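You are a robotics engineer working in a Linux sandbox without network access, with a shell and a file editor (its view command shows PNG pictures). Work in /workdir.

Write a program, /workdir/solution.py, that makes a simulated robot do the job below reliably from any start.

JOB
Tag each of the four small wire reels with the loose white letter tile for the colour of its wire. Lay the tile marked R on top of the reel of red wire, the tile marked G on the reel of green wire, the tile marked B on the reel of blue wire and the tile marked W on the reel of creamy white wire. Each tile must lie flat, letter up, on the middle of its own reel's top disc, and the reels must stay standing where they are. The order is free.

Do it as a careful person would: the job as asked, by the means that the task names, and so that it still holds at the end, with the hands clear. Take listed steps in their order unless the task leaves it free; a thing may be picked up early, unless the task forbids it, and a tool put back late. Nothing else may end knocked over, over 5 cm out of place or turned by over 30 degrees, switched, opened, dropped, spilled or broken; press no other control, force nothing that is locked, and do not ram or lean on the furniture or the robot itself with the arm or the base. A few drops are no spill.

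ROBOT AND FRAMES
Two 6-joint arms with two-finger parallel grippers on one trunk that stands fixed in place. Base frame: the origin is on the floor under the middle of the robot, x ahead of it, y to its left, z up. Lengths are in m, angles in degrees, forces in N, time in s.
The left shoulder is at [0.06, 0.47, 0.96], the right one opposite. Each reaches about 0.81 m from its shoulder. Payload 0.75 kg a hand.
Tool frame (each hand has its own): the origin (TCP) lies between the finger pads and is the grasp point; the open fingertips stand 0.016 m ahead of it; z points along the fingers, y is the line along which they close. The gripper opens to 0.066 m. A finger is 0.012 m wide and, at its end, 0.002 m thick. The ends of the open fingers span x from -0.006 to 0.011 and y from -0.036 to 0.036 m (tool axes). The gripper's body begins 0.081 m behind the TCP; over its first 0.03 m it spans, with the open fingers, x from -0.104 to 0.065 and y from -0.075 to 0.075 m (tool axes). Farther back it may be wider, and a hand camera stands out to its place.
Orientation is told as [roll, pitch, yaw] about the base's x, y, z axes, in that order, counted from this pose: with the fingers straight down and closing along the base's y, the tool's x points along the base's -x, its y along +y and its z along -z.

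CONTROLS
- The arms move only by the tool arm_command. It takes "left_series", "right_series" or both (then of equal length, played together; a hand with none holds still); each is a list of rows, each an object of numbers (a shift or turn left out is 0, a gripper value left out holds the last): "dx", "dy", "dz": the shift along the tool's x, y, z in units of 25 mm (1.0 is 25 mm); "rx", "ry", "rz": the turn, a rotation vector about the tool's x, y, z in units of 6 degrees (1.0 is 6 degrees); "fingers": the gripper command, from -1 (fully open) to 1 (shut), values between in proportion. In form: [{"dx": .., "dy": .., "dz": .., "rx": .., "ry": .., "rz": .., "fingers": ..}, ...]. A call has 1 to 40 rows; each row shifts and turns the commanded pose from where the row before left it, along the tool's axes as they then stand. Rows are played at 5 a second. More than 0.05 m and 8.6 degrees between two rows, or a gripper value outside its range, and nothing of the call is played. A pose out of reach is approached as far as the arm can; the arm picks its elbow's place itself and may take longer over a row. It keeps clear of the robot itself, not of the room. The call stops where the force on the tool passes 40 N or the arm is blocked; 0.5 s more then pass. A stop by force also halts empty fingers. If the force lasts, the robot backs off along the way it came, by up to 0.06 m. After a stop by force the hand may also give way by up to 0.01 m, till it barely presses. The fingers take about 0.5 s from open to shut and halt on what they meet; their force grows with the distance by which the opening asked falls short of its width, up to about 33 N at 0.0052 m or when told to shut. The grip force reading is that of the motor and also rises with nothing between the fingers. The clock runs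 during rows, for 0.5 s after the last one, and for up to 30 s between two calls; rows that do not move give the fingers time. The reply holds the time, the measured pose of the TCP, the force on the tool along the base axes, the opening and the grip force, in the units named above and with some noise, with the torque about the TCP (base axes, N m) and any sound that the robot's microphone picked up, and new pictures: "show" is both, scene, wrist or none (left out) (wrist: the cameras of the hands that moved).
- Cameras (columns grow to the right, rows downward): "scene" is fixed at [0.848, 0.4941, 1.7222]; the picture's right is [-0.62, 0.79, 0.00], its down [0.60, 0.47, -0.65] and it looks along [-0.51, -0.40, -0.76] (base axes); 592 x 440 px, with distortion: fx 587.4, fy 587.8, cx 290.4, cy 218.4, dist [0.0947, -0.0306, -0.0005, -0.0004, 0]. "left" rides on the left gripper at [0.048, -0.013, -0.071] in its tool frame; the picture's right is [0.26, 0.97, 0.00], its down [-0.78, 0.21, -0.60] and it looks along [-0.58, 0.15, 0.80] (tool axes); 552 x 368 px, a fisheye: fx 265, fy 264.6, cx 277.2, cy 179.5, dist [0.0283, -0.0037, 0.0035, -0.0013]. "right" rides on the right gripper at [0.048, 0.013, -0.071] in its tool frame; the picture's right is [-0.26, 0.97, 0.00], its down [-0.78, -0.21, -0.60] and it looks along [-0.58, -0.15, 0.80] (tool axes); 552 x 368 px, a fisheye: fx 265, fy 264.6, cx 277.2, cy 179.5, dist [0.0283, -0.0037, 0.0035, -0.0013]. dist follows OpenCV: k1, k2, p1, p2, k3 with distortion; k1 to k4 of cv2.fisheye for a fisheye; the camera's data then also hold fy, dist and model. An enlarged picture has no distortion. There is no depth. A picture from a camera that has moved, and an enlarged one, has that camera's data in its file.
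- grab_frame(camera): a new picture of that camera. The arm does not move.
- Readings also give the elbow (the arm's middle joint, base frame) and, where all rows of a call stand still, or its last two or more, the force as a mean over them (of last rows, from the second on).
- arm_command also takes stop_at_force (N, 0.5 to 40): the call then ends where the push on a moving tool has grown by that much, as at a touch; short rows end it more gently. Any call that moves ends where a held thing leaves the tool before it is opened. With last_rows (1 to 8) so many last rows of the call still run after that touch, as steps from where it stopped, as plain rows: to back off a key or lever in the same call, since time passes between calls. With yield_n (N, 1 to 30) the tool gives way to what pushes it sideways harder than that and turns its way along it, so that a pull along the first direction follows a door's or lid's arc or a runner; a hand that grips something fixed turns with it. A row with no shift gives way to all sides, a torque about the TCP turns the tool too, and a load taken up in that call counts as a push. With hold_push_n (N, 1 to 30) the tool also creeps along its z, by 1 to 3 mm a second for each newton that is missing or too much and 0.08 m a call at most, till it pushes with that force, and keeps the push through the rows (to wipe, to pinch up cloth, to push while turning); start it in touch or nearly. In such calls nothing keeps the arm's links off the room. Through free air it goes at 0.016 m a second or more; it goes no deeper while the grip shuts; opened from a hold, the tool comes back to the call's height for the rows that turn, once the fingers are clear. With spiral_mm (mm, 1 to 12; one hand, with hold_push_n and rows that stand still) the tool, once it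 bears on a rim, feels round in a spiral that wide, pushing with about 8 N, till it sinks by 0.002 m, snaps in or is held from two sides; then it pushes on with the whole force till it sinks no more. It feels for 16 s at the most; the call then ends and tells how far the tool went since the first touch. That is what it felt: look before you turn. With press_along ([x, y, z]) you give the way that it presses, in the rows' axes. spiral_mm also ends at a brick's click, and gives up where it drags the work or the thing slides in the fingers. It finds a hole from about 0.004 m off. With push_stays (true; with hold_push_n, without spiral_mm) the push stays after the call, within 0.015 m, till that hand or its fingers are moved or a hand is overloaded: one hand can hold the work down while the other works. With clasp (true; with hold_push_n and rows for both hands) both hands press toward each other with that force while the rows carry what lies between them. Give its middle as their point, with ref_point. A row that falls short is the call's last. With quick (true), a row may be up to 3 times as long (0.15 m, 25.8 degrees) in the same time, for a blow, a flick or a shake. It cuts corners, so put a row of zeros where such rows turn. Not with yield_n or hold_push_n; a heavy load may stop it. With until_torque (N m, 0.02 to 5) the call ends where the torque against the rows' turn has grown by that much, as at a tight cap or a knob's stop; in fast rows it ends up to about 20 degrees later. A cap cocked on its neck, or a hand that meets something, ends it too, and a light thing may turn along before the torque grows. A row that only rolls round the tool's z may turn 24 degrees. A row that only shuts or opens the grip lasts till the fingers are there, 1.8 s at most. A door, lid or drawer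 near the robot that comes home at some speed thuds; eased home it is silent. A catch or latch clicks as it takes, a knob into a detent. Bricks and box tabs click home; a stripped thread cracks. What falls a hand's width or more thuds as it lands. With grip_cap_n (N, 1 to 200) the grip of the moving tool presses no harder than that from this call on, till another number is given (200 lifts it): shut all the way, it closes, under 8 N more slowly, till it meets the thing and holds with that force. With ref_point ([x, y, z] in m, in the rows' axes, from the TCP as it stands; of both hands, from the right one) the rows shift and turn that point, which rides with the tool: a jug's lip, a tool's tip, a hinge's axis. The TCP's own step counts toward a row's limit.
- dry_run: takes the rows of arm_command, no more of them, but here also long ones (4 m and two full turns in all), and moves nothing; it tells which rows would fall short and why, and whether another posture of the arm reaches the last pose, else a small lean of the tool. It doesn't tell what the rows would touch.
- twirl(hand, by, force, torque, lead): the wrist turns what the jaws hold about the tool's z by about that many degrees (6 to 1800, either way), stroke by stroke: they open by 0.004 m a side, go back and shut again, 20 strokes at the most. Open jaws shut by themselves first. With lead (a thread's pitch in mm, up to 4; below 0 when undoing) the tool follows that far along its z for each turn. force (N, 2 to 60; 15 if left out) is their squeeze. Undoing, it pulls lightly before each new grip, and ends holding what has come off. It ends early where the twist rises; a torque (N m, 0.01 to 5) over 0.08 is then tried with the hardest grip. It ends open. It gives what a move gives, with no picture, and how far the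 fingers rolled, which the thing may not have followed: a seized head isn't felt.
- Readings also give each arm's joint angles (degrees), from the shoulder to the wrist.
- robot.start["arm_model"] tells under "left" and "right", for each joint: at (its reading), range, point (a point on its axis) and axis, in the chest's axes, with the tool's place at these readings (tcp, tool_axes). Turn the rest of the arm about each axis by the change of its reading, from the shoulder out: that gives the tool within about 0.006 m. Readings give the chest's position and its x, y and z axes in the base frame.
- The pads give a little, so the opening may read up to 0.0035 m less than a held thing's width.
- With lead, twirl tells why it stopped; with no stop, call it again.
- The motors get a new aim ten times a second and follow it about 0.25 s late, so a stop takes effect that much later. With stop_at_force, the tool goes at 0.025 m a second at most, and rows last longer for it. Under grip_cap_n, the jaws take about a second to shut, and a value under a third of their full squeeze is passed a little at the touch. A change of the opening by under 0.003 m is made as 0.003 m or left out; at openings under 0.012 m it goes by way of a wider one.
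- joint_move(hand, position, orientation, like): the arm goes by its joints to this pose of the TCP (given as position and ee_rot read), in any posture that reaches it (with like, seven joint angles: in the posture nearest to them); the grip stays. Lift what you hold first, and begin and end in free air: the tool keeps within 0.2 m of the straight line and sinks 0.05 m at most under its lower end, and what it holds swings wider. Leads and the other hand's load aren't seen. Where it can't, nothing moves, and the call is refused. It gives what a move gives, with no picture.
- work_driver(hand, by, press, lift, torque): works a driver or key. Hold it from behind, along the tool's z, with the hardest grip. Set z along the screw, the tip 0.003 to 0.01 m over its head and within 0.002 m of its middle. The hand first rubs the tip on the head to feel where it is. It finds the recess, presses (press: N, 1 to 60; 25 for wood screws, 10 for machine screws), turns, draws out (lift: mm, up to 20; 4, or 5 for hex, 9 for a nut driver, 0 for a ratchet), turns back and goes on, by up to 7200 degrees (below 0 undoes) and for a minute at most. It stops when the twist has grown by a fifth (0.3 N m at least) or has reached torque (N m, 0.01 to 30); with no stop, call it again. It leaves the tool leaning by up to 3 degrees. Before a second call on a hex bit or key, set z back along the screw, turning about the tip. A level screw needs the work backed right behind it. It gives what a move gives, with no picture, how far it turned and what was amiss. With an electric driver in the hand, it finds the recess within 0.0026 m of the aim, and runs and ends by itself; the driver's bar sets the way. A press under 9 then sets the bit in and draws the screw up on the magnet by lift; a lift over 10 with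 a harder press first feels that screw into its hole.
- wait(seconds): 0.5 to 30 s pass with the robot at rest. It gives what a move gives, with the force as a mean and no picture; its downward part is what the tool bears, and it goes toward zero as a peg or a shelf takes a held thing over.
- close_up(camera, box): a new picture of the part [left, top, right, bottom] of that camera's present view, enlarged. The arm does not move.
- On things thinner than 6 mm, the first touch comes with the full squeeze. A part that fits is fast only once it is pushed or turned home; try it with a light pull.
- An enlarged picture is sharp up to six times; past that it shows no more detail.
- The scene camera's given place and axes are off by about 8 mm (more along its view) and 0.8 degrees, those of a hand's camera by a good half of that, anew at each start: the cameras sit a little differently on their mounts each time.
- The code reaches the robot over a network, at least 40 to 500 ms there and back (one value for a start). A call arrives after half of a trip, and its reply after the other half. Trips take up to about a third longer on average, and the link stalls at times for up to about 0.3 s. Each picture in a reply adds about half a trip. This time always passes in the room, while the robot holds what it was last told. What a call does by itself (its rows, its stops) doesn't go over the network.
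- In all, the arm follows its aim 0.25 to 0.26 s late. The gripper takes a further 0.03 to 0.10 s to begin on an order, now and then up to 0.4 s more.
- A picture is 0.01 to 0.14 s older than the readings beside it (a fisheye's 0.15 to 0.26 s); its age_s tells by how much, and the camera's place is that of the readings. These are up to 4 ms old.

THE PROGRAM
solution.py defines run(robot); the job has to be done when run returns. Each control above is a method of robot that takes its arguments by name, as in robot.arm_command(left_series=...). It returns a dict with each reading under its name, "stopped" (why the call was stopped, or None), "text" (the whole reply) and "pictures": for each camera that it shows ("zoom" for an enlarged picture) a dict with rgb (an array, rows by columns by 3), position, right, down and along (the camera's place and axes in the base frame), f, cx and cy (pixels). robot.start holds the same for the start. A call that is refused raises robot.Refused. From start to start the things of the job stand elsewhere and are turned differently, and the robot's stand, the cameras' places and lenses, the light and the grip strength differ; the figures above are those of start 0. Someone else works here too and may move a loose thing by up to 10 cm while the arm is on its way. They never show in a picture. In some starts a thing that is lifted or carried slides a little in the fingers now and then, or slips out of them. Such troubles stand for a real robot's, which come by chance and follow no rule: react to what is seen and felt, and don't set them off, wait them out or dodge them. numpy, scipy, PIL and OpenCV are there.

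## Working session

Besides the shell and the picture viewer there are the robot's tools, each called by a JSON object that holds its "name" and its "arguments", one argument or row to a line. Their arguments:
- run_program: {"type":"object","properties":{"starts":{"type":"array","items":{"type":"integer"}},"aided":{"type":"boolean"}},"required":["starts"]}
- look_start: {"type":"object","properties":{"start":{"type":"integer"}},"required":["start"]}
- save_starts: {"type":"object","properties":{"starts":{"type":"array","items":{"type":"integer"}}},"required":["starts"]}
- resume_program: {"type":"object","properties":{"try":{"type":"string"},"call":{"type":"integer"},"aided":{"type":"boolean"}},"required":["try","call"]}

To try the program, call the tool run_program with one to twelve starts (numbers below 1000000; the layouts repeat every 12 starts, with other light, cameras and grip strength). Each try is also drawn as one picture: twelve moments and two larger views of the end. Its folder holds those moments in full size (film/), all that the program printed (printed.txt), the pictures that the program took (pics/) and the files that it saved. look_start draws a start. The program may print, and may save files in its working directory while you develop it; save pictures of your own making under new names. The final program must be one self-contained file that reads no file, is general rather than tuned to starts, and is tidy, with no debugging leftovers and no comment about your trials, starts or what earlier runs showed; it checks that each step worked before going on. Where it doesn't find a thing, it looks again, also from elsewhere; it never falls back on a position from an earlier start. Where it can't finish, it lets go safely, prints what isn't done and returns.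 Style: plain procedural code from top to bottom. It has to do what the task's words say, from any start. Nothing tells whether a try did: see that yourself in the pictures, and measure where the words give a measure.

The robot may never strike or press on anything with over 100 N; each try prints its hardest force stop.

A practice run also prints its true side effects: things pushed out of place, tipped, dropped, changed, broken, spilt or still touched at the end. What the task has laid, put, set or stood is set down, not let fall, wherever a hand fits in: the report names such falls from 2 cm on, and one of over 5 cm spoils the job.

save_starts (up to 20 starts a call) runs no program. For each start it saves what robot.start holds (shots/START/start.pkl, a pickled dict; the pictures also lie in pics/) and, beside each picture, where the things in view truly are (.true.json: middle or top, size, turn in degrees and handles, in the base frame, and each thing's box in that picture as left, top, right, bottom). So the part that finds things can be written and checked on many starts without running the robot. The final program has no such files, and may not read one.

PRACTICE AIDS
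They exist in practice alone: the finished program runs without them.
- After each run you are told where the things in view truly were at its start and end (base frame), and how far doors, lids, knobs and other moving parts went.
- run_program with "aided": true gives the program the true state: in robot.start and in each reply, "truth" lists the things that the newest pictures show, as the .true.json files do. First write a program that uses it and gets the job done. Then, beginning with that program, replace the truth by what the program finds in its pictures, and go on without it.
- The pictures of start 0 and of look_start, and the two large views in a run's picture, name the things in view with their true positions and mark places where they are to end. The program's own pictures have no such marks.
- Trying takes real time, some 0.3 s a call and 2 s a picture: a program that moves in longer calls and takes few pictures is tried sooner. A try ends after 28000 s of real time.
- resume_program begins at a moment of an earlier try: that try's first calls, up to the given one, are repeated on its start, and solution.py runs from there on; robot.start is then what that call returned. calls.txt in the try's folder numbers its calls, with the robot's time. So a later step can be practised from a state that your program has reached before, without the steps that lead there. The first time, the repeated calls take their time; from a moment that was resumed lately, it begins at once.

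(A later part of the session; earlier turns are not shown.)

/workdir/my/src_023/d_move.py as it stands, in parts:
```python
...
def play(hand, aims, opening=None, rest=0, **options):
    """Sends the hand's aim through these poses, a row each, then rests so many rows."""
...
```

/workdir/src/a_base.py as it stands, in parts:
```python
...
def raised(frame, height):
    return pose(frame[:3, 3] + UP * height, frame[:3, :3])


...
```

```bash
cd /workdir; ls; ls src my; cat my/build.sh; cat src/h_act.py
```

```text
__pycache__
my
pics
runs
shots
solution.py
src
start0
my:
build.sh
c.py
c1.pkl
c2.pkl
dbg.py
dev.py
drift.pkl
e1.py
e2.py
e3.py
e4.py
e5.py
e6.py
e7.py
fits.pkl
fm.py
g.py
letters.pkl
lib.py
m_left.png
m_right.png
m_scene.png
mc.py
mont.py
mp.py
o1.txt
o2.txt
only.sh
pics.py
show.py
sol_013.py
src_014
src_016
src_022
src_023
src_v1
sub.py
summ.sh
surveys.pkl
t1.py
t10.py
t11.py
t12.py
t13.py
t14.py
t15.py
t16.py
t17.py
t18.py
t19.py
t2.py
t20.py
t21.py
t22.py
t23.py
t24.py
t25.py
t26.py
t27.py
t28.py
t29.py
t3.py
t30.py
t31.py
t32.py
t33.py
t34.py
t35.py
t36.py
t37.py
t38.py
t4.py
t5.py
t6.py
t7.py
t8.py
t9.py
tmp
tmp_sol.py
tr.py
v.png
v1.png
v2.png
x1.py
x2.py
x3.py
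x4.py

src:
a_base.py
b_vision.py
c_find.py
d_move.py
e_map.py
f_room.py
g_plan.py
h_act.py
#!/bin/bash
cd /workdir; cat src/[a-y]_*.py "$@" > solution.py; python3 -m py_compile solution.py && echo built $(wc -l < solution.py) lines

# ------------------------------------------------------------------ looking

PARKED = {"left": upright(0.26, 0.40, 0.96), "right": upright(0.26, -0.36, 0.96)}
SURVEY_YS = {"left": (0.34, 0.27, 0.17, 0.09), "right": (-0.03, -0.10, -0.19, -0.27)}
SURVEY_YAW = {"left": -15 * DEG, "right": 15 * DEG}


def go_to(scene, hand, goal, **options):
    """Travels above the reels to a true pose, by the lowest way that keeps clear of the furniture."""
    start = true_pose(hand)
    ways = []
    for z in (TOP_Z + 0.025, 0.83, 0.88, 0.96):
        z = max(z, start[2, 3], goal[2, 3])
        ways.append([within_reach(hand, at_height(end, z), 0.01) for end in (start, goal)])

    def room_on(way):
        return round(room(scene, poses_between(*way, 0.025, 15 * DEG), FULL_OPENING), 1)

    way = max(ways, key=room_on) if scene["board"] is not None else ways[0]
    return move(hand, way + [goal], **options)


def park(scene, hand):
    if distance(true_pose(hand), PARKED[hand["side"]]) > 0.03:
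        go_to(scene, hand, PARKED[hand["side"]])


def make_way_for(scene, hands, hand):
    for other in hands:
        if other is not hand:
            park(scene, other)


def look(scene, hand):
    return take_in(scene, hand, photograph(hand), 0.005)


def track(scene, hand, target):
    """Measures the hand's pose against one thing.

    Tells whether that thing, the reels near it and the tile in the fingers stayed put.
    """
    held = hand["held"]
    view = place_view(scene, hand, photograph(hand))
    swung = held is not None and np.linalg.norm(step_between(held, hand["held"])[3:]) > 5 * DEG
    near = [other for other in all_things(scene) if other is not target and other["seen"]
            and distance(other["pose"], target["pose"]) < 0.13]
    things = [dict(target, slack=np.zeros(6))] + [dict(other, slack=ON_THE_LEVEL / 8) for other in near]
    fit_outlines(view, np.array([0.003] * 3 + [1 * DEG] * 3), things, [0.004, 0.003, 0.002, 0.001, 0.001])
    note("track", " ".join("%s%s:%.2f/%d/%d" % (t["kind"][0], t["name"], t["match"], t["pinned"], t["shown"]) for t in things), step_between(true_pose(hand), view["pose"] @ inverse(hand["mount"])))  # DEBUG
    target["seen"] = well_matched(things[0], 4)
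    for known, fitted in zip(near, things[1:]):
        known["seen"] = known["kind"] == "tile" or fitted["shown"] < 40 or fitted["match"] > 0.3
    if target["seen"]:
        learn_drift(hand, view)
    return all(thing["seen"] for thing in [target] + near) and not swung


def survey(scene, hands):
    """Finds each camera's place on its hand and makes a first map. Tells whether that worked."""
    for hand in hands:
        park(scene, hand)
    sightings = []
    for hand in hands:
        side, views, mount = hand["side"], [], None
        for xs in ((0.26, 0.33, 0.27, 0.34), (0.30, 0.24, 0.31, 0.25)):
            for x, y in zip(xs, SURVEY_YS[side]):
                move(hand, [upright(x, y, 0.90, SURVEY_YAW[side])], opening=FULL_OPENING)
                views.append(photograph(hand))
            mount = find_mount(views, hand["mount"], hand["opening"])
            if mount is not None:
                break
        park(scene, hand)
        if mount is None:
            return False
        note("mount", side, step_between(hand["mount"], mount))  # DEBUG
        hand["mount"] = mount
        for view in views:
            if take_in(scene, hand, view, 0.015):
                sightings.append((hand, view))
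                anchor_map(scene, sightings)
    if sightings:
        measure_furniture(scene, [view for _, view in sightings])
    return bool(sightings)


def look_around(scene, hands):
    """Looks from one place after another till every tile and reel has been seen or is given up."""
    def behind(thing):
        return upright(thing["pose"][0, 3] - 0.06, thing["pose"][1, 3], 0.86)

    edge = scene["board"][0, 3]
    places = [upright(edge + depth, y, z, 0, lean * DEG) for y in np.arange(-0.26, 0.45, 0.07)
              for depth, z, lean in ((-0.02, 0.89, 0), (0.04, 0.89, 0), (0.02, 0.80, 15))]
    places += [behind(thing) for thing in all_things(scene) if not thing["seen"]]
    places = [place for place in places if room(scene, [place], FULL_OPENING) > 0.7]
    scene["lost"] = [key for key in scene["lost"] if not is_seen(scene, *key)]
    while True:
        sought = [(kind, name) for name in "WBGR" for kind in ("reel", "tile")
                  if not is_seen(scene, kind, name) and (kind, name) not in scene["lost"]]
        if not (sought and places):
            scene["lost"] += sought
            return
        kind, name = sought[0]
        if name in scene[kind]:
            places.sort(key=lambda place: distance(place, behind(scene[kind][name])))
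        place = places.pop(0)
        hand = max(hands, key=lambda hand: spare_reach(hand, place))
        make_way_for(scene, hands, hand)
        go_to(scene, hand, within_reach(hand, place, 0.03), opening=FULL_OPENING)
        look(scene, hand)


def viewpoint(hand_pose):
    """A pose above and behind one at a tile, from which the camera shows the tile whole."""
    back = unit(hand_pose[:3, 0] * [1, 1, 0])
    return nudged(hand_pose, np.r_[0.068 * UP + back * (0.018 - 0.06 * hand_pose[2, 0]), 0, 0, 0])


def inspect(scene, hand, hand_pose, opening):
    """Takes a close look at what lies at a pose."""
    closest = viewpoint(hand_pose)
    goal = closest if room(scene, [closest], opening) > 0.6 else raised(hand_pose, 0.068)
    go_to(scene, hand, within_reach(hand, goal, 0.01), opening=opening)
    look(scene, hand)


# ------------------------------------------------------------------ handling tiles

GRIP_FORCE = 12


def touch_down(scene, hand, tile, goal, leeway):
    """Lowers the fingertips onto a pose at a tile, correcting on the way. Tells whether they got there."""
    def step_to(height, stride):
        arrived = move(hand, [raised(goal, height)], stride) and track(scene, hand, tile)
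        note("down", height, step_between(goal, true_pose(hand)), hand["force"])  # DEBUG
        return arrived and true_pose(hand)[2, 3] - goal[2, 3] < 1.2 * max(height, 0) + 0.007

    if not all(step_to(height, 0.006) for height in (0.052, 0.035, 0.02, 0.01, 0.004)):
        return False
    for _ in range(4):
        if abs(inward(goal, true_pose(hand)[:3, 3])[1]) > leeway and not step_to(0.003, 0.003):
            return False
    for depth in (0.0025, 0.0015, 0.0015):
        if not step_to(-depth, 0.003):
            return False
        if true_pose(hand)[2, 3] < goal[2, 3] + 0.0005:
            return True
    return False


def let_go(hand, opening):
    """Opens the fingers and rises straight up, clear of the reels."""
    play(hand, [], opening=opening, rest=3)
    hand["held"] = None
    here = true_pose(hand)
    if here[2, 3] < TOP_Z + 0.02:
        rise_to(hand, raised(here, 0.008))
        creep(hand, at_height(here, TOP_Z + 0.028), 0.025)


def slide(scene, plan):
    """Presses the shut fingers on a tile and draws it along the board. Tells whether it moved along."""
    hand, tile, press = plan["hand"], plan["tile"], plan["pose"]
    play(hand, [], opening=0.0, rest=6, grip_cap_n=GRIP_FORCE)
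    if touch_down(scene, hand, tile, press, 0.002):
        play(hand, [raised(hand["aim"], -0.004)])
        creep(hand, raised(nudged(press, plan["shift"]), -0.0015), 0.013)
        note("slid", step_between(nudged(press, plan["shift"]), true_pose(hand)), hand["force"])  # DEBUG
    end = true_pose(hand)
    let_go(hand, 0.0)
    tile["seen"] = False
    inspect(scene, hand, end, 0.05)
    return distance(scene["tile"].get(tile["name"], tile)["pose"], tile["pose"]) > np.linalg.norm(plan["shift"]) / 2


def carry_height(hand, hand_pose):
    """The pose at which both the fingertips and the held tile pass over the reels."""
    return raised(hand_pose, TOP_Z + CARRY_GAP - lowest_point(hand_pose, hand["held"]))


def pinch(hand):
    """Shuts the fingers, easing off the ground where that holds them back. Tells whether they hold a tile."""
    play(hand, [], opening=0.0, rest=7, grip_cap_n=GRIP_FORCE)
    for _ in range(3):
        note("shut", hand["opening"])  # DEBUG
        if hand["opening"] > TILE_WIDTH + 0.0015:
            play(hand, [raised(hand["aim"], 0.002)], opening=0.0, rest=5, grip_cap_n=GRIP_FORCE + 6)
    return holding(hand)


def pick_up(scene, plan, clear):
    """Pinches a tile, draws it to a pose clear of what is around it, and lifts it. Tells whether the hand has it."""
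    hand, tile, grasp = plan["hand"], plan["tile"], plan["pose"]
    if not (touch_down(scene, hand, tile, grasp, (plan["opening"] - TILE_WIDTH) / 2 - 0.0015) and pinch(hand)):
        return False
    hand["held"] = inverse(grasp) @ tile["pose"]
    hand["held"][0, 3] += inward(true_pose(hand), grasp[:3, 3])[0]
    del scene["tile"][tile["name"]]
    if distance(grasp, clear) > 0.001 and not move(hand, [raised(clear, 0.001)], 0.003):
        return False
    return (reach_height(hand, raised(clear, 0.012), 0.006)
            and creep(hand, carry_height(hand, clear), 0.02) and holding(hand))


def lower_onto(scene, hand, reel, axes):
    """Centres the held tile just above a reel and lowers it. Tells whether it got there.

    The fingertips stop just short of the disc, since the reel would slide along with them.
    A tile that hangs askew goes down till the disc has swung it nearly level.
    """
    for _ in range(5):
        if not (move(hand, [over_reel(axes, hand["held"], reel, 0.006)], 0.003) and track(scene, hand, reel)):
            return False
        note("set", step_between(over_reel(axes, hand["held"], reel, 0), true_pose(hand)), hand["held"][:3, 3])  # DEBUG
        if distance(true_pose(hand) @ hand["held"], reel["pose"]) < 0.002:
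            break
    goal = over_reel(axes, hand["held"], reel, 0.003)
    goal = raised(goal, min(TOP_Z + 0.01 - (goal @ hand["held"])[2, 3], 0))
    for _ in range(3):
        if not move(hand, [goal], 0.002):
            return False
        note("set down", step_between(raised(goal, -0.003), true_pose(hand)), hand["force"])  # DEBUG
        if true_pose(hand)[2, 3] < goal[2, 3] + 0.0015:
            break
    return holding(hand)


def lay_on_reel(scene, hand, name):
    """Carries the held tile onto its reel; plans anew where the reel moves or the tile turns in the fingers."""
    for _ in range(4):
        if not (holding(hand) and rise_to(hand, carry_height(hand, true_pose(hand)))):
            return False
        look(scene, hand)
        reel, start = scene["reel"].get(name), true_pose(hand)
        goal = plan_placing(scene, hand, start, hand["held"], reel, [])[0] if is_seen(scene, "reel", name) else None
        if goal is None:
            return False
        z = max(carry_height(hand, end)[2, 3] for end in (start, goal))
        if (rise_to(hand, at_height(start, z)) and creep(hand, at_height(goal, z), 0.025)
                and track(scene, hand, reel) and lower_onto(scene, hand, reel, goal[:3, :3])):
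            return True
    return False


def turn_over(scene, hand, place):
    """Swings the held tile past the upright against the piano, and tips it over onto its place on the board."""
    swing, back = swing_at_piano(scene, hand, place), np.array([-0.02, 0, 0, 0, 0, 0])
    if not go_to(scene, hand, nudged(swing[0], back)):
        return
    look(scene, hand)
    if hangs(true_pose(hand), hand["held"]) or not (creep(hand, swing[0], 0.01) and move(hand, swing[1:], 0.003)):
        return
    note("swung", step_between(swing[-1], true_pose(hand)), hand["force"])  # DEBUG
    hand["held"] = HANGING
    ahead = -unit(place[:3, 0] * [1, 1, 0])
    landing = [nudged(place, np.r_[ahead * (np.cos(angle) - 1) + UP * np.sin(angle), 0, 0, 0] * TILE_LENGTH / 2)
               for angle in np.linspace(65, 10, 6) * DEG]
    if move(hand, [nudged(swing[-1], back)], 0.006) and go_to(scene, hand, raised(landing[0], 0.06)):
        look(scene, hand)
        if holding(hand) and creep(hand, landing[0], 0.02):
            move(hand, landing[1:], 0.003)


def put_back(hand, place):
    """Lowers the held tile onto the place from which it was lifted."""
    if distance(true_pose(hand), place) > 0.015:
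        rise_to(hand, carry_height(hand, true_pose(hand)))
        creep(hand, carry_height(hand, place), 0.025)
    creep(hand, raised(place, 0.004), 0.015)
    reach_height(hand, raised(place, 0.0005), 0.0015)


def transfer(scene, plan):
    """Takes a tile and lays it on its reel, or else sets it down again, face up. Tells whether it is on its reel."""
    hand, tile = plan["hand"], plan["tile"]
    name, placed = tile["name"], False
    clear = nudged(plan["pose"], plan_backing_off(scene, tile, plan["pose"]))
    if pick_up(scene, plan, clear):
        if tile["blank"]:
            turn_over(scene, hand, clear)
        else:
            placed = lay_on_reel(scene, hand, name)
    note("placed", placed, hand["opening"])  # DEBUG
    if not placed and hand["held"] is not None and holding(hand):
        put_back(hand, clear)
    end = true_pose(hand)
    last = tile["pose"] if hand["held"] is None else end @ hand["held"]
    lies = flat_pose(*last[:2, 3], TOP_Z if placed else tile["pose"][2, 3], heading(last[:3, 0]))
    scene["tile"][name] = dict(tile, pose=lies, seen=False, blank=False, quality=0)
    let_go(hand, RELEASE_OPENING if placed else plan["opening"])
    inspect(scene, hand, end, 0.05)
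    return is_tagged(scene, name)


# ------------------------------------------------------------------ the job

def is_tagged(scene, name):
    tile, reel = scene["tile"].get(name), scene["reel"].get(name)
    return (is_seen(scene, "tile", name) and is_seen(scene, "reel", name) and reel_under(scene, tile) is reel
            and distance(tile["pose"], reel["pose"]) < 0.005 and not tile["blank"])


def waiting(scene, names):
    """Those of the named tiles that have been found, like their reels, but do not lie on them yet."""
    return [scene["tile"][name] for name in names
            if is_seen(scene, "tile", name) and is_seen(scene, "reel", name) and not is_tagged(scene, name)]


def do_next_step(scene, hands):
    """Works on one tile that is not on its reel yet. Tells whether there was anything to do."""
    draft = choose_plan(scene, hands, waiting(scene, NAMES))
    if draft is None:
        return False
    hand = draft["hand"]
    make_way_for(scene, hands, hand)
    draft["tile"]["seen"] = False
    inspect(scene, hand, draft["pose"], draft["opening"] or 0.05)
    plan = choose_plan(scene, [hand], waiting(scene, [draft["tile"]["name"]]))
    note("plan", draft["tile"]["name"], hand["side"], draft["cost"], plan and (plan["cost"], yaw_of(plan["pose"]) / DEG, lean_of(plan["pose"]) / DEG, plan["opening"], plan["shift"]))  # DEBUG
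    if plan is None:
        scene["failed"].append(draft["pose"])
    elif same_place(plan["tile"], draft["tile"], 0.015):
        go_to(scene, hand, raised(plan["pose"], 0.068), opening=plan["opening"], grip_cap_n=GRIP_FORCE)
        if not (transfer if plan["shift"] is None else slide)(scene, plan):
            scene["failed"].append(plan["pose"])
    return True


def tag_reels(scene, hands):
    checked = False
    for _ in range(30):
        look_around(scene, hands)
        note_map(scene, hands)  # DEBUG
        if do_next_step(scene, hands):
            checked = False
        elif checked:
            return
        else:
            for thing in all_things(scene):
                thing["seen"] = False
            scene["lost"], checked = [], True


def run(robot):
    hands = [new_hand(robot, side) for side in ("left", "right")]
    scene = new_scene()
    if survey(scene, hands):
        tag_reels(scene, hands)
    for hand in hands:
        let_go(hand, RELEASE_OPENING)
        park(scene, hand)
    missing = [name for name in NAMES if not is_tagged(scene, name)]
    print("Not on their reels: tiles " + ", ".join(missing) if missing else "All four reels are tagged.")
```

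```bash
cd /workdir; cat my/e7.py; ls runs | tail -20; cat my/t38.py; cat my/summ.sh
```

```text
PRE=[0.004,0.0015]
def slide(scene, plan):
    hand, tile, press = plan["hand"], plan["tile"], plan["pose"]
    play(hand, [], opening=0.0, rest=6, grip_cap_n=GRIP_FORCE)
    F=None
    if touch_down(scene, hand, tile, press, 0.002):
        f0=hand["force"][2]
        play(hand, [raised(hand["aim"], -PRE[0])]); f1=hand["force"][2]
        creep(hand, raised(nudged(press, plan["shift"]), -PRE[1]), 0.013)
        F=(f0,f1,hand["force"][2],step_between(nudged(press, plan["shift"]), true_pose(hand)))
    end = true_pose(hand)
    let_go(hand, 0.0)
    tile["seen"] = False
    inspect(scene, hand, end, 0.05)
    note("RESULT",str(PRE),plan["shift"][:2]*1e3,((scene["tile"]["W"]["pose"]-tile["pose"])[:2,3]*1e3).round(),F)
def tag_reels(scene, hands):
    hand=hands[0]; look_around(scene,hands); home=scene["tile"]["W"]["pose"][:3,3].copy()
    for pre in ([.004,.0015],[.008,.0015],[.004,.004],[.012,.0015],[.008,.003]):
        for k in range(2):
            tile=scene["tile"]["W"]; inspect(scene,hand,upright(*tile["pose"][:3,3],0,20*DEG),.05); tile=scene["tile"]["W"]
            goal=home+[-.02 if k==0 else .015,0,0]; shift=np.r_[goal-tile["pose"][:3,3],0,0,0]; PRE[:]=pre
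            press=upright(*(tile["pose"][:3,3]+UP*TILE_THICK),0,20*DEG)@pose([-TIP_HALF_WIDTH,0,0])
            go_to(scene,hand,raised(press,.068),opening=0.0,grip_cap_n=GRIP_FORCE)
            slide(scene,dict(hand=hand,tile=tile,pose=press,shift=shift))
022_start135
022_start136
022_start137
022_start138
022_start139
022_start140
023_start142
023_start143
023_start144
023_start145
023_start146
023_start147
023_start148
023_start149
023_start150
023_start151
023_start152
023_start153
024_start114
024_start153
import re,glob,sys,ast,numpy as np
rows=[]
for d in sorted(sum((glob.glob('runs/%s_*'%a) for a in sys.argv[1:]),[])):
    M={}; plan=None; slid=None
    for l in open(d+'/log.txt'):
        w=l.split()
        if w[1]=='plan' and '[' in l:
            sh=np.array(ast.literal_eval(l[l.index('['):l.index(']')+1])[:2]); plan=(w[2],w[3],sh,float(w[6]),float(w[7]),w[0]); slid=None
        if w[1]=='down': dz=ast.literal_eval(l[l.index('['):l.index(']')+1])[2]
        if w[1]=='slid': slid=ast.literal_eval(l[l.index('['):l.index(']')+1])
        if w[1]=='MAP':
            N={a:np.array([float(x),float(y)])*1e3 for a,x,y in re.findall(r't([RGBW])\(([-\d.]+),([-\d.]+)',l)}
            if plan and slid and plan[0] in N and plan[0] in M:
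                v=N[plan[0]]-M[plan[0]]; sh=plan[2]; L=np.linalg.norm(sh); s=np.array([.06,.47 if plan[1]=='left' else -.47])*1e3; r=M[plan[0]]-s; r/=np.linalg.norm(r)
                rows.append((sh@r/L,L,L-v@sh/L,plan[4],dz,slid[2],d[5:]+plan[5]))
            M=N; plan=None
A=np.array([r[:6] for r in rows])
for lo,hi in((-1.1,-.5),(-.5,0),(0,.5),(.5,1.1)):
    B=A[(A[:,0]>lo)&(A[:,0]<=hi)]
    if len(B): print('radial',lo,hi,len(B),'short by',np.percentile(B[:,2],[10,50,75,90,100]).round(0),'share>8mm',np.mean(B[:,2]>8).round(2))
for r in rows:
    if r[2]>8: print('  rad %.1f L %.0f short %.0f lean %.0f dz %.1f end z %.1f %s'%r)
#!/bin/bash
# anomalies of runs
for d in "$@"; do echo "== $d"; python3 - "$d" <<'P'
import sys,re,ast
for l in open(sys.argv[1]+'/log.txt'):
    w=l.split(); k=w[1]; show=False
    if k in('STOPPED','SOUND','EXC') or (k=='placed' and w[2]=='False'): show=True
    elif k=='plan': print('  ',l.strip()[:110]); continue
    elif k=='shut' and abs(float(w[2])-.0317)>.001: show=True
    elif k=='held':
        v=ast.literal_eval(l[l.index('['):l.index(']')+1]); show=float(w[2])<.9 or max(map(abs,v[:3]))>3 or max(map(abs,v[3:]))>3
    elif k=='track':
        v=ast.literal_eval(l[l.index('['):l.index(']')+1]); T=[re.split('[:/]',x) for x in w[2:] if ':' in x]
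        show=float(T[0][1])<.75 or int(T[0][2])<12 or max(map(abs,v[:3]))>3 or any(t[0][0]=='r' and int(t[3])>=40 and float(t[1])<.55 for t in T[1:])
    elif k in('down','set') and '[' in l:
        v=ast.literal_eval(l[l.index('['):l.index(']')+1]); show=max(map(abs,v[:2]))>3.2
    if show: print('  !',l.strip()[:230])
P
done
```

```bash
cd /workdir; cat src/d_move.py
```

```text
# ------------------------------------------------------------------ the arms

WRIST_BEHIND, WRIST_REACH = 0.216, 0.598
# A hand drifts from its pose by the motors. The likely size of each part of that drift: the six
# joints' offsets, a lasting step, and a passing step that fades as the arm moves on.
DRIFT_SIZES = np.r_[np.array([0.7, 1.7, 0.7, 3, 2, 2.7]) * DEG,
                    np.repeat([0.007, 0.5 * DEG, 0.0012, 0.5 * DEG], 3)]
IN_THE_FINGERS = np.array([0.004, 0.004, 0.002, 0.1, 0.1, 0.1])
HANGING = pose([0, 0, 0.021], turn_by([0, 90 * DEG, 0]))


def upright(x, y, z, yaw=0.0, lean=0.0):
    """A hand pose with the fingers down. With lean, the wrist tips toward its camera's side."""
    return pose([x, y, z], turn_by(UP * yaw) @ turn_by([0, -lean, 0]) @ FINGERS_DOWN)


def yaw_of(hand_pose):
    return heading(-hand_pose[:3, 0])


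def lean_of(hand_pose):
    return np.arctan2(-hand_pose[2, 0], -hand_pose[2, 2])


def poses_between(first, second, stride, turn=5 * DEG):
    """Poses along the straight way, the first left out; the wrist turns through straight ahead."""
    yaws = yaw_of(first), yaw_of(second)
    leans = [turn_by(-UP * yaw) @ end[:3, :3] for yaw, end in zip(yaws, (first, second))]
    shift, swing, tip = second[:3, 3] - first[:3, 3], yaws[1] - yaws[0], turn_between(*leans)
    count = int(np.ceil(max(np.linalg.norm(shift) / stride, (abs(swing) + np.linalg.norm(tip)) / turn, 1)))
    return [pose(first[:3, 3] + share * shift,
                 turn_by(UP * (yaws[0] + share * swing)) @ turn_by(share * tip) @ leans[0])
            for share in np.arange(1, count + 1) / count]


def arm_of(start, side):
    """The six turning joints of an arm and its hand's pose at the start, in the base frame."""
    model = start["arm_model"][side]
    turning = [number for number, (low, high) in enumerate(model["range"]) if high > low]
    chest = pose(start["chest position"], np.transpose(start["chest axes"]))
    tool = pose(model["tcp"], Rotation.from_matrix(np.transpose(model["tool_axes"])).as_matrix())
    return {"turning": turning, "angles": np.array(model["at"])[turning] * DEG,
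            "points": outward(chest, np.array(model["point"])[turning]),
            "axes": unit(np.array(model["axis"])[turning] @ chest[:3, :3].T),
            "hand": chest @ tool @ pose([0, 0, TIP_AHEAD])}


def pose_at(arm, joints):
    """The hand's pose at these joint angles, and how it changes with each of them."""
    link, points, axes = np.eye(4), [], []
    for point, axis, angle in zip(arm["points"], arm["axes"], joints - arm["angles"]):
        points.append(outward(link, point))
        axes.append(link[:3, :3] @ axis)
        turn = turn_by(axis * angle)
        link = link @ pose(point - turn @ point, turn)
    reached = link @ arm["hand"]
    return reached, np.c_[np.cross(axes, reached[:3, 3] - points), axes].T


def joints_for(arm, goal, joints):
    """The joint angles, near the given ones, that bring the hand to a pose or closest to it."""
    for _ in range(12):
        reached, slope = pose_at(arm, joints)
        miss = step_between(reached, goal)
        if abs(miss).max() < 2e-5:
            break
        joints = joints + np.linalg.solve(slope.T @ slope + 2e-4 * np.eye(6), slope.T @ miss)
    return joints


def spare_reach(hand, hand_pose):
    """How much farther the arm could stretch; below 0 where a pose is out of its reach."""
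    to_wrist = outward(hand_pose, -UP * WRIST_BEHIND) - hand["arm"]["points"][1]
    if abs(yaw_of(hand_pose)) > 115 * DEG or abs(yaw_of(hand_pose) - heading(to_wrist)) > 150 * DEG:
        return -1.0
    return WRIST_REACH - np.linalg.norm(to_wrist)


def within_reach(hand, hand_pose, spare=0.0):
    """The pose, drawn toward the shoulder on the level till the arm has so much reach to spare."""
    to_wrist = outward(hand_pose, -UP * WRIST_BEHIND) - hand["arm"]["points"][1]
    excess = np.linalg.norm(to_wrist[:2]) - np.sqrt((WRIST_REACH - spare) ** 2 - to_wrist[2] ** 2)
    return nudged(hand_pose, np.r_[-unit(to_wrist[:2]) * max(excess, 0), 0, 0, 0, 0])


def dead_band(hand):
    """Half of the lag that friction gives each joint; the shoulder's grows with its load."""
    stretch = np.linalg.norm(hand["read"][:2, 3] - hand["arm"]["points"][1, :2])
    return np.array([0.07, 0.33 + 1.6 * stretch, 0.3, 0.05, 0.12, 0.08]) * DEG


def take_readings(hand, reply):
    side = hand["side"]
    axes = Rotation.from_euler("xyz", reply[side + "_ee_rot"], degrees=True).as_matrix() @ FINGERS_DOWN
    hand["read"] = pose(np.array(reply[side + "_position"]) + TIP_AHEAD * axes[:, 2], axes)
    angles = np.array(reply[side + "_joint angles"])[hand["arm"]["turning"]] * DEG
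    hand["joints"] = joints_for(hand["arm"], hand["read"], angles)
    hand["opening"] = reply[side + "_gripper_width"]


def forget_drift(hand):
    hand["drift"] = {"parts": np.zeros(18), "doubt": np.diag(DRIFT_SIZES ** 2), "joints": hand["joints"]}


def new_hand(robot, side):
    """A hand's state.

    "read" is its pose by the motors, "aim" the pose that it was last told, and "drift" what is
    known of how far it truly stands from its reading. "taken up" tells where in its dead band each
    joint is, from -1 to 1. "lens" is a view of its camera, "mount" the camera's pose on the hand,
    and "held" that of a tile in the fingers.
    """
    hand = {"robot": robot, "side": side, "arm": arm_of(robot.start, side), "held": None, "taken up": np.zeros(6)}
    take_readings(hand, robot.start)
    forget_drift(hand)
    hand["aim"] = hand["read"]
    hand["lens"] = view_of(robot.start["pictures"][side])
    hand["mount"] = inverse(hand["read"]) @ hand["lens"]["pose"]
    return hand


def drift_terms(hand, joints):
    """How each part of the drift shows at these joint angles, and the share of it that is left there."""
    passing = np.exp(-np.linalg.norm(joints - hand["drift"]["joints"]) / (25 * DEG))
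    return np.c_[pose_at(hand["arm"], joints)[1], np.eye(6), np.eye(6)], np.repeat([1, 1, passing], 6)


def drift_at(hand, joints):
    """The step from the hand's pose by the motors to its true pose, at these joint angles."""
    effect, left = drift_terms(hand, joints)
    return effect @ (left * hand["drift"]["parts"])


def true_pose(hand, moment=None):
    """Where the hand is believed to be, now or at the moment of a view."""
    moment = moment or hand
    return nudged(moment["read"], drift_at(hand, moment["joints"]))


def learn_drift(hand, view):
    """Updates the drift from a fitted view, by one step of a Kalman filter."""
    effect, left = drift_terms(hand, view["joints"])
    left[12:] *= 0.9
    parts = left * hand["drift"]["parts"]
    doubt = np.outer(left, left) * hand["drift"]["doubt"] + np.diag((1 - left ** 2) * DRIFT_SIZES ** 2)
    gain = np.linalg.solve(effect @ doubt @ effect.T, effect @ doubt).T
    miss = step_between(view["read"], view["pose"] @ inverse(hand["mount"])) - effect @ parts
    hand["drift"] = {"parts": parts + gain @ miss, "doubt": doubt - gain @ effect @ doubt, "joints": view["joints"]}


def play(hand, aims, opening=None, rest=0, **options):
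    """Sends the hand's aim through these poses, a row each, then rests so many rows."""
    robot, to_tcp = hand["robot"], pose([0, 0, -TIP_AHEAD])
    aims = [hand["aim"]] + aims
    aims += aims[-1:] * rest
    rows = []
    for before, after in zip(aims, aims[1:]):
        step = step_between(np.eye(4), inverse(before @ to_tcp) @ after @ to_tcp)
        step = np.round(step / np.repeat([0.025, 6 * DEG], 3), 9)
        rows.append(dict(zip(("dx", "dy", "dz", "rx", "ry", "rz"), step.tolist())))
    if opening is not None:
        rows[0]["fingers"] = float(np.clip(1 - 2 * opening / FULL_OPENING, -1, 1))
    for first in range(0, len(rows), 40):
        try:
            reply = robot.arm_command(**{hand["side"] + "_series": rows[first:first + 40]}, **options)
        except robot.Refused as refusal:
            print("The robot refused a move:", refusal)
            return {"stopped": "refused"}
        take_readings(hand, reply)
        if reply["stopped"]:
            hand["aim"], hand["taken up"] = hand["read"], np.zeros(6)
            break
        hand["aim"] = aims[min(first + 40, len(rows))]
    return reply


def move(hand, goals, stride=0.02, **options):
    """Moves straight through true poses, in one go. Tells whether the move ran to its end.

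    Each joint keeps the lag that it has behind its aim. Where it reverses, its aim first crosses
    its dead band, so that all joints set off together.
    """
    arm, joints, band = hand["arm"], hand["joints"], dead_band(hand)
    lag = joints_for(arm, hand["aim"], joints) - joints - hand["taken up"] * band
    path, aims = [true_pose(hand)], []
    for goal in goals:
        path += poses_between(path[-1], goal, stride)
    for wanted in path[1:]:
        before = joints
        for _ in range(2):
            joints = joints_for(arm, within_reach(hand, nudged(wanted, -drift_at(hand, joints))), joints)
        taken_up = np.clip(hand["taken up"] + (joints - before) / (0.13 * DEG), -1, 1)
        if max(abs(taken_up - hand["taken up"]) * band) > 0.4 * DEG:
            aims += [pose_at(arm, before + lag + taken_up * band)[0]] * 2
        aims.append(pose_at(arm, joints + lag + taken_up * band)[0])
        hand["taken up"] = taken_up
    return not play(hand, aims, **options)["stopped"]


def creep(hand, goal, leg):
    """Moves to a true pose in short legs, so that each makes up for the error of the last."""
    return all(move(hand, [stop], 0.008) for stop in poses_between(true_pose(hand), goal, leg, 30 * DEG))


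def reach_height(hand, goal, within):
    """Moves to a true pose and corrects till its height is right; tells whether it is."""
    for _ in range(5):
        if not move(hand, [goal], 0.006):
            return False
        if abs(true_pose(hand)[2, 3] - goal[2, 3]) < within:
            return True
    return False


def rise_to(hand, goal):
    """Makes sure that the hand is about as high as a true pose, or higher; tells whether it is."""
    for _ in range(5):
        if true_pose(hand)[2, 3] > goal[2, 3] - 0.002:
            return True
        if not move(hand, [goal], 0.006):
            return False
    return False


def holding(hand):
    return abs(hand["opening"] - TILE_WIDTH) < 0.004


def photograph(hand):
    """A picture of the hand's camera, taken at rest."""
    view = view_of(play(hand, [], rest=1, show="wrist")["pictures"][hand["side"]])
    return dict(view, read=hand["read"], joints=hand["joints"])


def measure_held(view, hand_pose, held):
    """The pose of the tile in the fingers, which may have slid along them or swung between them.

    A tile that shows neither its outline nor its letter is taken to hang straight down.
    """
    for swing, slide in itertools.product((0, 15, -15, 30, -30), (0, 0.01, -0.01, 0.02, -0.02)):
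        guess = hand_pose @ pose([0, 0, 0], turn_by([0, swing * DEG, 0])) @ pose([slide, 0, 0]) @ held
        tile = {"kind": "tile", "pose": guess, "slack": IN_THE_FINGERS}
        fit_outlines(view, np.zeros(6), [tile], [0.006, 0.004, 0.003, 0.002, 0.001, 0.0005])
        if well_matched(tile) and tile["match"] > 0.78:
            note("held", tile["match"], swing, slide, step_between(hand_pose @ held, tile["pose"]), np.arccos(min(tile["pose"][2, 2], 1)) / DEG)  # DEBUG
            return inverse(hand_pose) @ tile["pose"]
    note("held", 0, 0, 0, np.zeros(6), read_letter(view, {"pose": hand_pose @ held}, []))  # DEBUG
    return HANGING if read_letter(view, {"pose": hand_pose @ held}, []) in (None, BLANK) else held


def place_view(scene, hand, view):
    """Puts a view where the hand is believed to have been, and measures and masks what it holds."""
    believed = true_pose(hand, view)
    view.update(pose=believed @ hand["mount"], board=scene["board"])
    hide_fingers(view, believed, hand["opening"])
    if hand["held"] is not None:
        hand["held"] = measure_held(view, believed, hand["held"])
        hide(view, outward(believed @ hand["held"], TILE_POINTS))
    return view
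```

```bash
cd /workdir; python3 - <<'E'
import re
p='src/h_act.py'; s=open(p).read()
s=s.replace('play(hand, [raised(hand["aim"], -0.004)])','play(hand, [raised(hand["aim"], -0.006)])').replace('plan["shift"]), -0.0015), 0.013)','plan["shift"]), -0.0025), 0.013)')
open(p,'w').write(s)
p='src/d_move.py'; s=open(p).read()
s=s.replace('and the share of it that is left there','and the share of it that lasts till there')
s=s.replace('effect, left = drift_terms','effect, lasting = drift_terms').replace('(left * hand["drift"]["parts"])','(lasting * hand["drift"]["parts"])').replace('    left[12:] *= 0.9','    lasting[12:] *= 0.9').replace('parts = left * hand','parts = lasting * hand').replace('np.outer(left, left)','np.outer(lasting, lasting)').replace('(1 - left ** 2)','(1 - lasting ** 2)')
open(p,'w').write(s)
E
diff -r src my/src_023; cat src/g_plan.py; my/build.sh my/dbg.py
```

```text
diff -r src/d_move.py my/src_023/d_move.py
124c124
<     """How each part of the drift shows at these joint angles, and the share of it that lasts till there."""
---
>     """How each part of the drift shows at these joint angles, and the share of it that is left there."""
131,132c131,132
<     effect, lasting = drift_terms(hand, joints)
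<     return effect @ (lasting * hand["drift"]["parts"])
---
>     effect, left = drift_terms(hand, joints)
>     return effect @ (left * hand["drift"]["parts"])
143,146c143,146
<     effect, lasting = drift_terms(hand, view["joints"])
<     lasting[12:] *= 0.9
<     parts = lasting * hand["drift"]["parts"]
<     doubt = np.outer(lasting, lasting) * hand["drift"]["doubt"] + np.diag((1 - lasting ** 2) * DRIFT_SIZES ** 2)
---
>     effect, left = drift_terms(hand, view["joints"])
>     left[12:] *= 0.9
>     parts = left * hand["drift"]["parts"]
>     doubt = np.outer(left, left) * hand["drift"]["doubt"] + np.diag((1 - left ** 2) * DRIFT_SIZES ** 2)
diff -r src/h_act.py my/src_023/h_act.py
169,170c169,170
<         play(hand, [raised(hand["aim"], -0.006)])
<         creep(hand, raised(nudged(press, plan["shift"]), -0.0025), 0.013)
---
>         play(hand, [raised(hand["aim"], -0.004)])
>         creep(hand, raised(nudged(press, plan["shift"]), -0.0015), 0.013)

# ------------------------------------------------------------------ planning

CARRY_GAP = 0.008
RELEASE_OPENING = 0.046
LEAST_ROOM = 0.1
SLIDE_COST, SECOND_SLIDE_COST = 4.0, 20.0


def reel_under(scene, tile):
    """The reel that a tile lies on, or None."""
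    if tile["pose"][2, 3] < TOP_Z - 0.01:
        return None
    return min(scene["reel"].values(), key=lambda reel: distance(reel["pose"], tile["pose"]), default=None)


def at_height(hand_pose, z):
    return raised(hand_pose, z - hand_pose[2, 3])


def reach_cost(hand, hand_poses):
    spare = min(spare_reach(hand, hand_pose) for hand_pose in hand_poses)
    return np.inf if spare < 0.005 else 3 * max(1 - spare / 0.05, 0) ** 2


def room_cost(share):
    return np.inf if share < LEAST_ROOM else 20 * (1 - share) ** 2


def failure_cost(scene, hand_pose):
    """Grows with each failed attempt at a similar pose, so that another way gets its turn."""
    steps = [step_between(failed, hand_pose) / np.repeat([0.02, 20 * DEG], 3) for failed in scene["failed"]]
    return sum(1.5 * np.exp(-step @ step) for step in steps)


def sight_cost(scene, hand, hand_pose, opening, tile):
    """Grows where, on the way down to a pose, the camera shows too little of a tile to steer by."""
    counts = []
    for above in (hand_pose, raised(hand_pose, 0.05)):
        view = dict(hand["lens"], pose=above @ hand["mount"], board=scene["board"],
                    hidden=np.zeros_like(hand["lens"]["hidden"]))
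        hide_fingers(view, above, opening)
        on_an_end = abs(outline(view, tile, scene["reel"].values())[0][:, 0]) > 0.03
        counts += [np.sum(on_an_end), np.sum(~on_an_end)]
    return np.interp(min(counts), (5, 10, 16), (20, 3, 0)) if min(counts) >= 5 else np.inf


def grasps_on(tile):
    """Hand poses that pinch a tile across its width, each with its opening and a cost."""
    leans, shifts = ((0, 6, 12), [0]) if tile["blank"] else (range(-6, 31, 6), np.arange(-3, 4) * 0.007)
    for way, lean, shift in itertools.product((0, np.pi), np.array(leans) * DEG, shifts):
        yaw = wrapped(heading(tile["pose"][:3, 0]) + way)
        x, y, z = outward(tile["pose"], np.array([shift, 0, 0]))
        cost = ((lean - 4 * DEG) / (12 * DEG)) ** 2 + (shift / 0.014) ** 2 + (yaw / (80 * DEG)) ** 2
        for opening, tightness in ((0.044, 0), (0.040, 0.7), (0.037, 2.5)):
            yield upright(x, y, z + TIP_HALF_WIDTH * abs(np.sin(lean)), yaw, lean), opening, cost + tightness


def lowest_point(hand_pose, held):
    """The height of the lowest point of the fingertips and the tile between them."""
    return min(outward(hand_pose @ held, TILE_POINTS)[:, 2].min(),
               hand_pose[2, 3] - TIP_HALF_WIDTH * abs(hand_pose[2, 0]))


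def hangs(hand_pose, held):
    return (hand_pose @ held)[2, 2] < np.cos(45 * DEG)


def over_reel(axes, held, reel, gap):
    """The hand pose with these axes that holds a tile over a reel's middle, with this gap."""
    x, y, _ = reel["pose"][:3, 3] - axes @ held[:3, 3]
    return pose([x, y, TOP_Z + gap - lowest_point(pose([0, 0, 0], axes), held)], axes)


def plan_placing(scene, hand, start, held, reel, spared):
    """The hand pose that sets a held tile on its reel, as level as may be, and its cost; or None."""
    best = None, np.inf
    if hangs(start, held):
        return best
    normal = (start @ held)[:3, 2]
    tilt = unit(np.cross(normal, UP)) * np.arccos(min(normal[2], 1))
    options = [((swing / 60) ** 2 + 4 * (1 - levelling), swing * DEG, levelling) for swing in range(-150, 151, 15)
               for levelling in ((1, 0.75, 0.5, 0.25, 0) if np.linalg.norm(tilt) > 3 * DEG else (1,))]
    for cost, swing, levelling in sorted(options):
        if cost >= best[1]:
            break
        goal = over_reel(turn_by(UP * swing) @ turn_by(levelling * tilt) @ start[:3, :3], held, reel, 0)
        cost += (yaw_of(goal) / (80 * DEG)) ** 2 + reach_cost(hand, [goal, raised(goal, 0.03)])
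        cost += 10 * (abs(lean_of(goal) - 10 * DEG) > 26 * DEG)
        if cost < best[1]:
            way = poses_between(*(at_height(end, TOP_Z + CARRY_GAP) for end in (start, goal)), 0.03, 20 * DEG)
            cost += room_cost(room(scene, [goal], RELEASE_OPENING, [reel, *spared]))
            cost += room_cost(room(scene, way, 0.034, all_things(scene)))
            best = min(best, (goal, cost), key=lambda option: option[1])
    return best


def swing_at_piano(scene, hand, grasp):
    """Hand poses that set a held tile's far end against the piano's front and swing it down."""
    y = 0.22 if hand["side"] == "left" else scene["box"] + 0.13
    angles, leans = np.linspace(0, 80 * DEG, 9), np.linspace(lean_of(grasp), 48 * DEG, 9)
    return [scene["board"] @ upright(PIANO_FRONT + 0.002 - TILE_LENGTH / 2 * np.cos(angle), y,
                                     0.068 + TILE_LENGTH / 2 * np.sin(angle), 0, lean)
            for angle, lean in zip(angles, leans)]


def plan_transfer(scene, hands, tile):
    """The best way to take a tile and set it on its reel, or turn it over if it lies face down; or None."""
    best = {"cost": np.inf}
    spared = [tile, reel_under(scene, tile)]
    lifting_cost = room_cost(max(headroom(scene, tile, shift) for shift in ways_to_back_off(scene, tile)))
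    for grasp, opening, cost in sorted(grasps_on(tile), key=lambda option: option[2]):
        cost += lifting_cost
        if cost >= best["cost"]:
            break
        tips = inward(scene["board"], outward(grasp, np.array([[0, -0.02, 0], [0, 0.02, 0]])))
        cost += np.interp(tips[:, 0].min(), (0, 0.012), (12, 0)) + failure_cost(scene, grasp)
        cost += room_cost(room(scene, [grasp, raised(grasp, 0.02)], opening, spared))
        for hand in hands:
            total = cost + reach_cost(hand, [grasp, raised(grasp, 0.06)])
            if total < best["cost"]:
                total += sight_cost(scene, hand, grasp, opening, tile)
            if tile["blank"]:
                total += reach_cost(hand, swing_at_piano(scene, hand, grasp))
            elif total < best["cost"]:
                held = inverse(grasp) @ tile["pose"]
                total += plan_placing(scene, hand, grasp, held, scene["reel"][tile["name"]], [tile])[1]
            if total < best["cost"]:
                best = {"cost": total, "hand": hand, "tile": tile, "pose": grasp, "opening": opening, "shift": None}
    return best if best["cost"] < np.inf else None


def shifts_around(lengths, count):
    return [length * np.array([np.cos(angle), np.sin(angle), 0, 0, 0, 0])
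            for length in lengths for angle in np.arange(count) * 2 * np.pi / count]


def tile_gaps(scene, tile, shift):
    """The gaps between a shifted tile and each other thing on its level."""
    points = outward(nudged(tile["pose"], shift), TILE_POINTS)
    return np.array([gap_to(other, points * [1, 1, 0] + UP * other["pose"][2, 3]).min()
                     if other is not tile and abs(other["pose"][2, 3] - tile["pose"][2, 3]) < 0.01 else 1.0
                     for other in all_things(scene)])


def slides_freely(scene, tile, shift):
    """Whether a tile can slide that way without pushing anything or leaving the board."""
    allowed = np.minimum(tile_gaps(scene, tile, np.zeros(6)) - 0.0003, 0.002)
    steps = np.linspace(0, 1, int(np.linalg.norm(shift) / 0.006) + 2)[1:]
    before, after = (outward(nudged(tile["pose"], share * shift), TILE_POINTS) for share in (0, 1))
    return (inward(scene["board"], after)[:, 0].min() > min(inward(scene["board"], before)[:, 0].min(), 0.004) - 0.001
            and furniture_gap(scene, after) > min(furniture_gap(scene, before), 0.003) - 0.001
            and all(np.all(tile_gaps(scene, tile, share * shift) > allowed) for share in steps))


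def headroom(scene, tile, shift):
    """How far a shifted tile lies clear of the piano's overhang, as a share of the wanted gap, 1 at the most."""
    depth = inward(scene["board"], outward(nudged(tile["pose"], shift), TILE_POINTS))[:, 0].max()
    return min((PIANO_FRONT - depth) / 0.01, 1)


def ways_to_back_off(scene, tile):
    """The short level shifts that a pinched tile can make before it rises; the first is none."""
    yield np.zeros(6)
    yield from (shift for shift in shifts_around((0.004, 0.008, 0.013), 12) if slides_freely(scene, tile, shift))


def plan_backing_off(scene, tile, grasp):
    """The shift after which a pinched tile rises clear of the reels' top discs and of the piano."""
    is_reel = np.array([thing["kind"] == "reel" for thing in all_things(scene)])
    spared = [tile, reel_under(scene, tile)]

    def cost(shift):
        shares = [tile_gaps(scene, tile, shift)[is_reel].min() / WANTED_GAP["reel"], headroom(scene, tile, shift),
                  room(scene, [nudged(grasp, shift)], TILE_WIDTH, spared)]
        return sum(20 * (1 - min(share, 1)) ** 2 for share in shares) + np.linalg.norm(shift) / 0.006

    return min(ways_to_back_off(scene, tile), key=cost)


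def press_poses(scene, tile):
    """Hand poses that set the shut fingers' near corner on a tile, each with a cost."""
    alongs, acrosses = (0, 0.012, -0.012, 0.022, -0.022, 0.028, -0.028), (0, 0.008, -0.008, 0.013, -0.013)
    for along, across in itertools.product(alongs, acrosses):
        spot = outward(tile["pose"], np.array([along, across, TILE_THICK]))
        depth = inward(scene["board"], spot)[0]
        if depth > PIANO_FRONT - 0.008:
            continue
        for yaw, lean, roll in itertools.product(np.arange(-90, 91, 22.5), range(4, 45, 8), (0, 16, -16)):
            cost = (along / 0.025) ** 2 + (across / 0.008) ** 2 + 4 * (depth < 0.012) + 2 * (abs(along) > 0.025)
            cost += (yaw / 80) ** 2 + (lean / 24) ** 2 + (roll / 10) ** 2
            rolled = upright(*spot, yaw * DEG, lean * DEG) @ pose([0, 0, 0], turn_by([roll * DEG, 0, 0]))
            yield rolled @ pose([-TIP_HALF_WIDTH, 0, 0]), cost


def presses_on(scene, hands, tile):
    """The 60 easiest ways to press on a tile, the easiest first."""
    presses = []
    for press, cost in sorted(press_poses(scene, tile), key=lambda option: option[1]):
        bound = presses[-1]["least"] if len(presses) == 60 else np.inf
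        if cost >= bound:
            break
        cost, crowding = cost + failure_cost(scene, press), room_cost(room(scene, [press], 0.0, [tile]))
        for hand in hands:
            least = cost + crowding + reach_cost(hand, [press])
            sight = sight_cost(scene, hand, press, 0.0, tile) if least < bound else np.inf
            if sight < np.inf:
                presses.append({"cost": cost + sight, "least": least + sight, "hand": hand, "tile": tile,
                                "pose": press, "opening": 0.0})
        presses = sorted(presses, key=lambda press: press["least"])[:60]
    return presses


def plan_press(scene, presses, shift):
    """The best of these presses for sliding their tile by a shift, or None."""
    best = {"cost": np.inf}
    for press in presses:
        if press["least"] >= best["cost"]:
            break
        way = [press["pose"]] + poses_between(press["pose"], nudged(press["pose"], shift), 0.02)
        cost = press["cost"] + reach_cost(press["hand"], way + [raised(press["pose"], 0.06)])
        cost += room_cost(room(scene, way, 0.0, [press["tile"]]))
        if cost < best["cost"]:
            best = dict(press, cost=cost, shift=shift)
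    return best if best["cost"] < np.inf else None


def after_slide(scene, tile, shift):
    """The scene and the tile as they will be after a slide."""
    moved = dict(tile, pose=nudged(tile["pose"], shift))
    return dict(scene, tile={**scene["tile"], tile["name"]: moved}), moved


def free_shifts(scene, tile):
    """The shifts that a tile can make, each with a rough cost, the most promising first."""
    options = []
    for shift in shifts_around((0.012, 0.024, 0.036, 0.05, 0.07, 0.09), 16):
        if slides_freely(scene, tile, shift):
            x, y, z = tile["pose"][:3, 3] + shift[:3]
            yaw = wrapped(heading(tile["pose"][:3, 0]), np.pi)
            share = max(room(scene, [upright(x, y, z, yaw, lean * DEG)], 0.044, [tile]) for lean in (6, 16))
            cost = 20 * (1 - share) ** 2 + 20 * (1 - headroom(scene, tile, shift)) ** 2
            options.append((cost + np.linalg.norm(shift) / 0.03, shift))
    return sorted(options, key=lambda option: option[0])


def plan_slide(scene, hands, tile):
    """The best way to slide a tile to where it is easier to take, or None.

    Where one slide is not enough, it is the first of two.
    """
    if reel_under(scene, tile):
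        return None
    presses = presses_on(scene, hands, tile)
    slides = (plan_press(scene, presses, shift) for _, shift in free_shifts(scene, tile))
    slides, again = itertools.tee(slide for slide in slides if slide)

    def taking_cost(slide):
        later, moved = after_slide(scene, tile, slide["shift"])
        return (plan_transfer(later, hands, moved) or {"cost": np.inf})["cost"]

    def sliding_on_cost(slide):
        shifts = free_shifts(*after_slide(scene, tile, slide["shift"]))
        return SECOND_SLIDE_COST + (shifts[0][0] if shifts else np.inf)

    for options, cost_after in ((itertools.islice(slides, 6), taking_cost), (again, sliding_on_cost)):
        plans = [dict(slide, cost=SLIDE_COST + slide["cost"] + np.linalg.norm(slide["shift"]) / 0.03
                      + cost_after(slide)) for slide in options]
        if any(plan["cost"] < np.inf for plan in plans):
            return min(plans, key=lambda plan: plan["cost"])
    return None


def choose_plan(scene, hands, tiles):
    """The easiest transfer of one of these tiles, or a slide where that is easier; or None."""
    plans = [plan for plan in (plan_transfer(scene, hands, tile) for tile in tiles) if plan]
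    if all(plan["cost"] > SLIDE_COST + 1 for plan in plans):
        plans += [plan for plan in (plan_slide(scene, hands, tile) for tile in tiles) if plan]
    return min(plans, key=lambda plan: plan["cost"], default=None)

built 1693 lines
```

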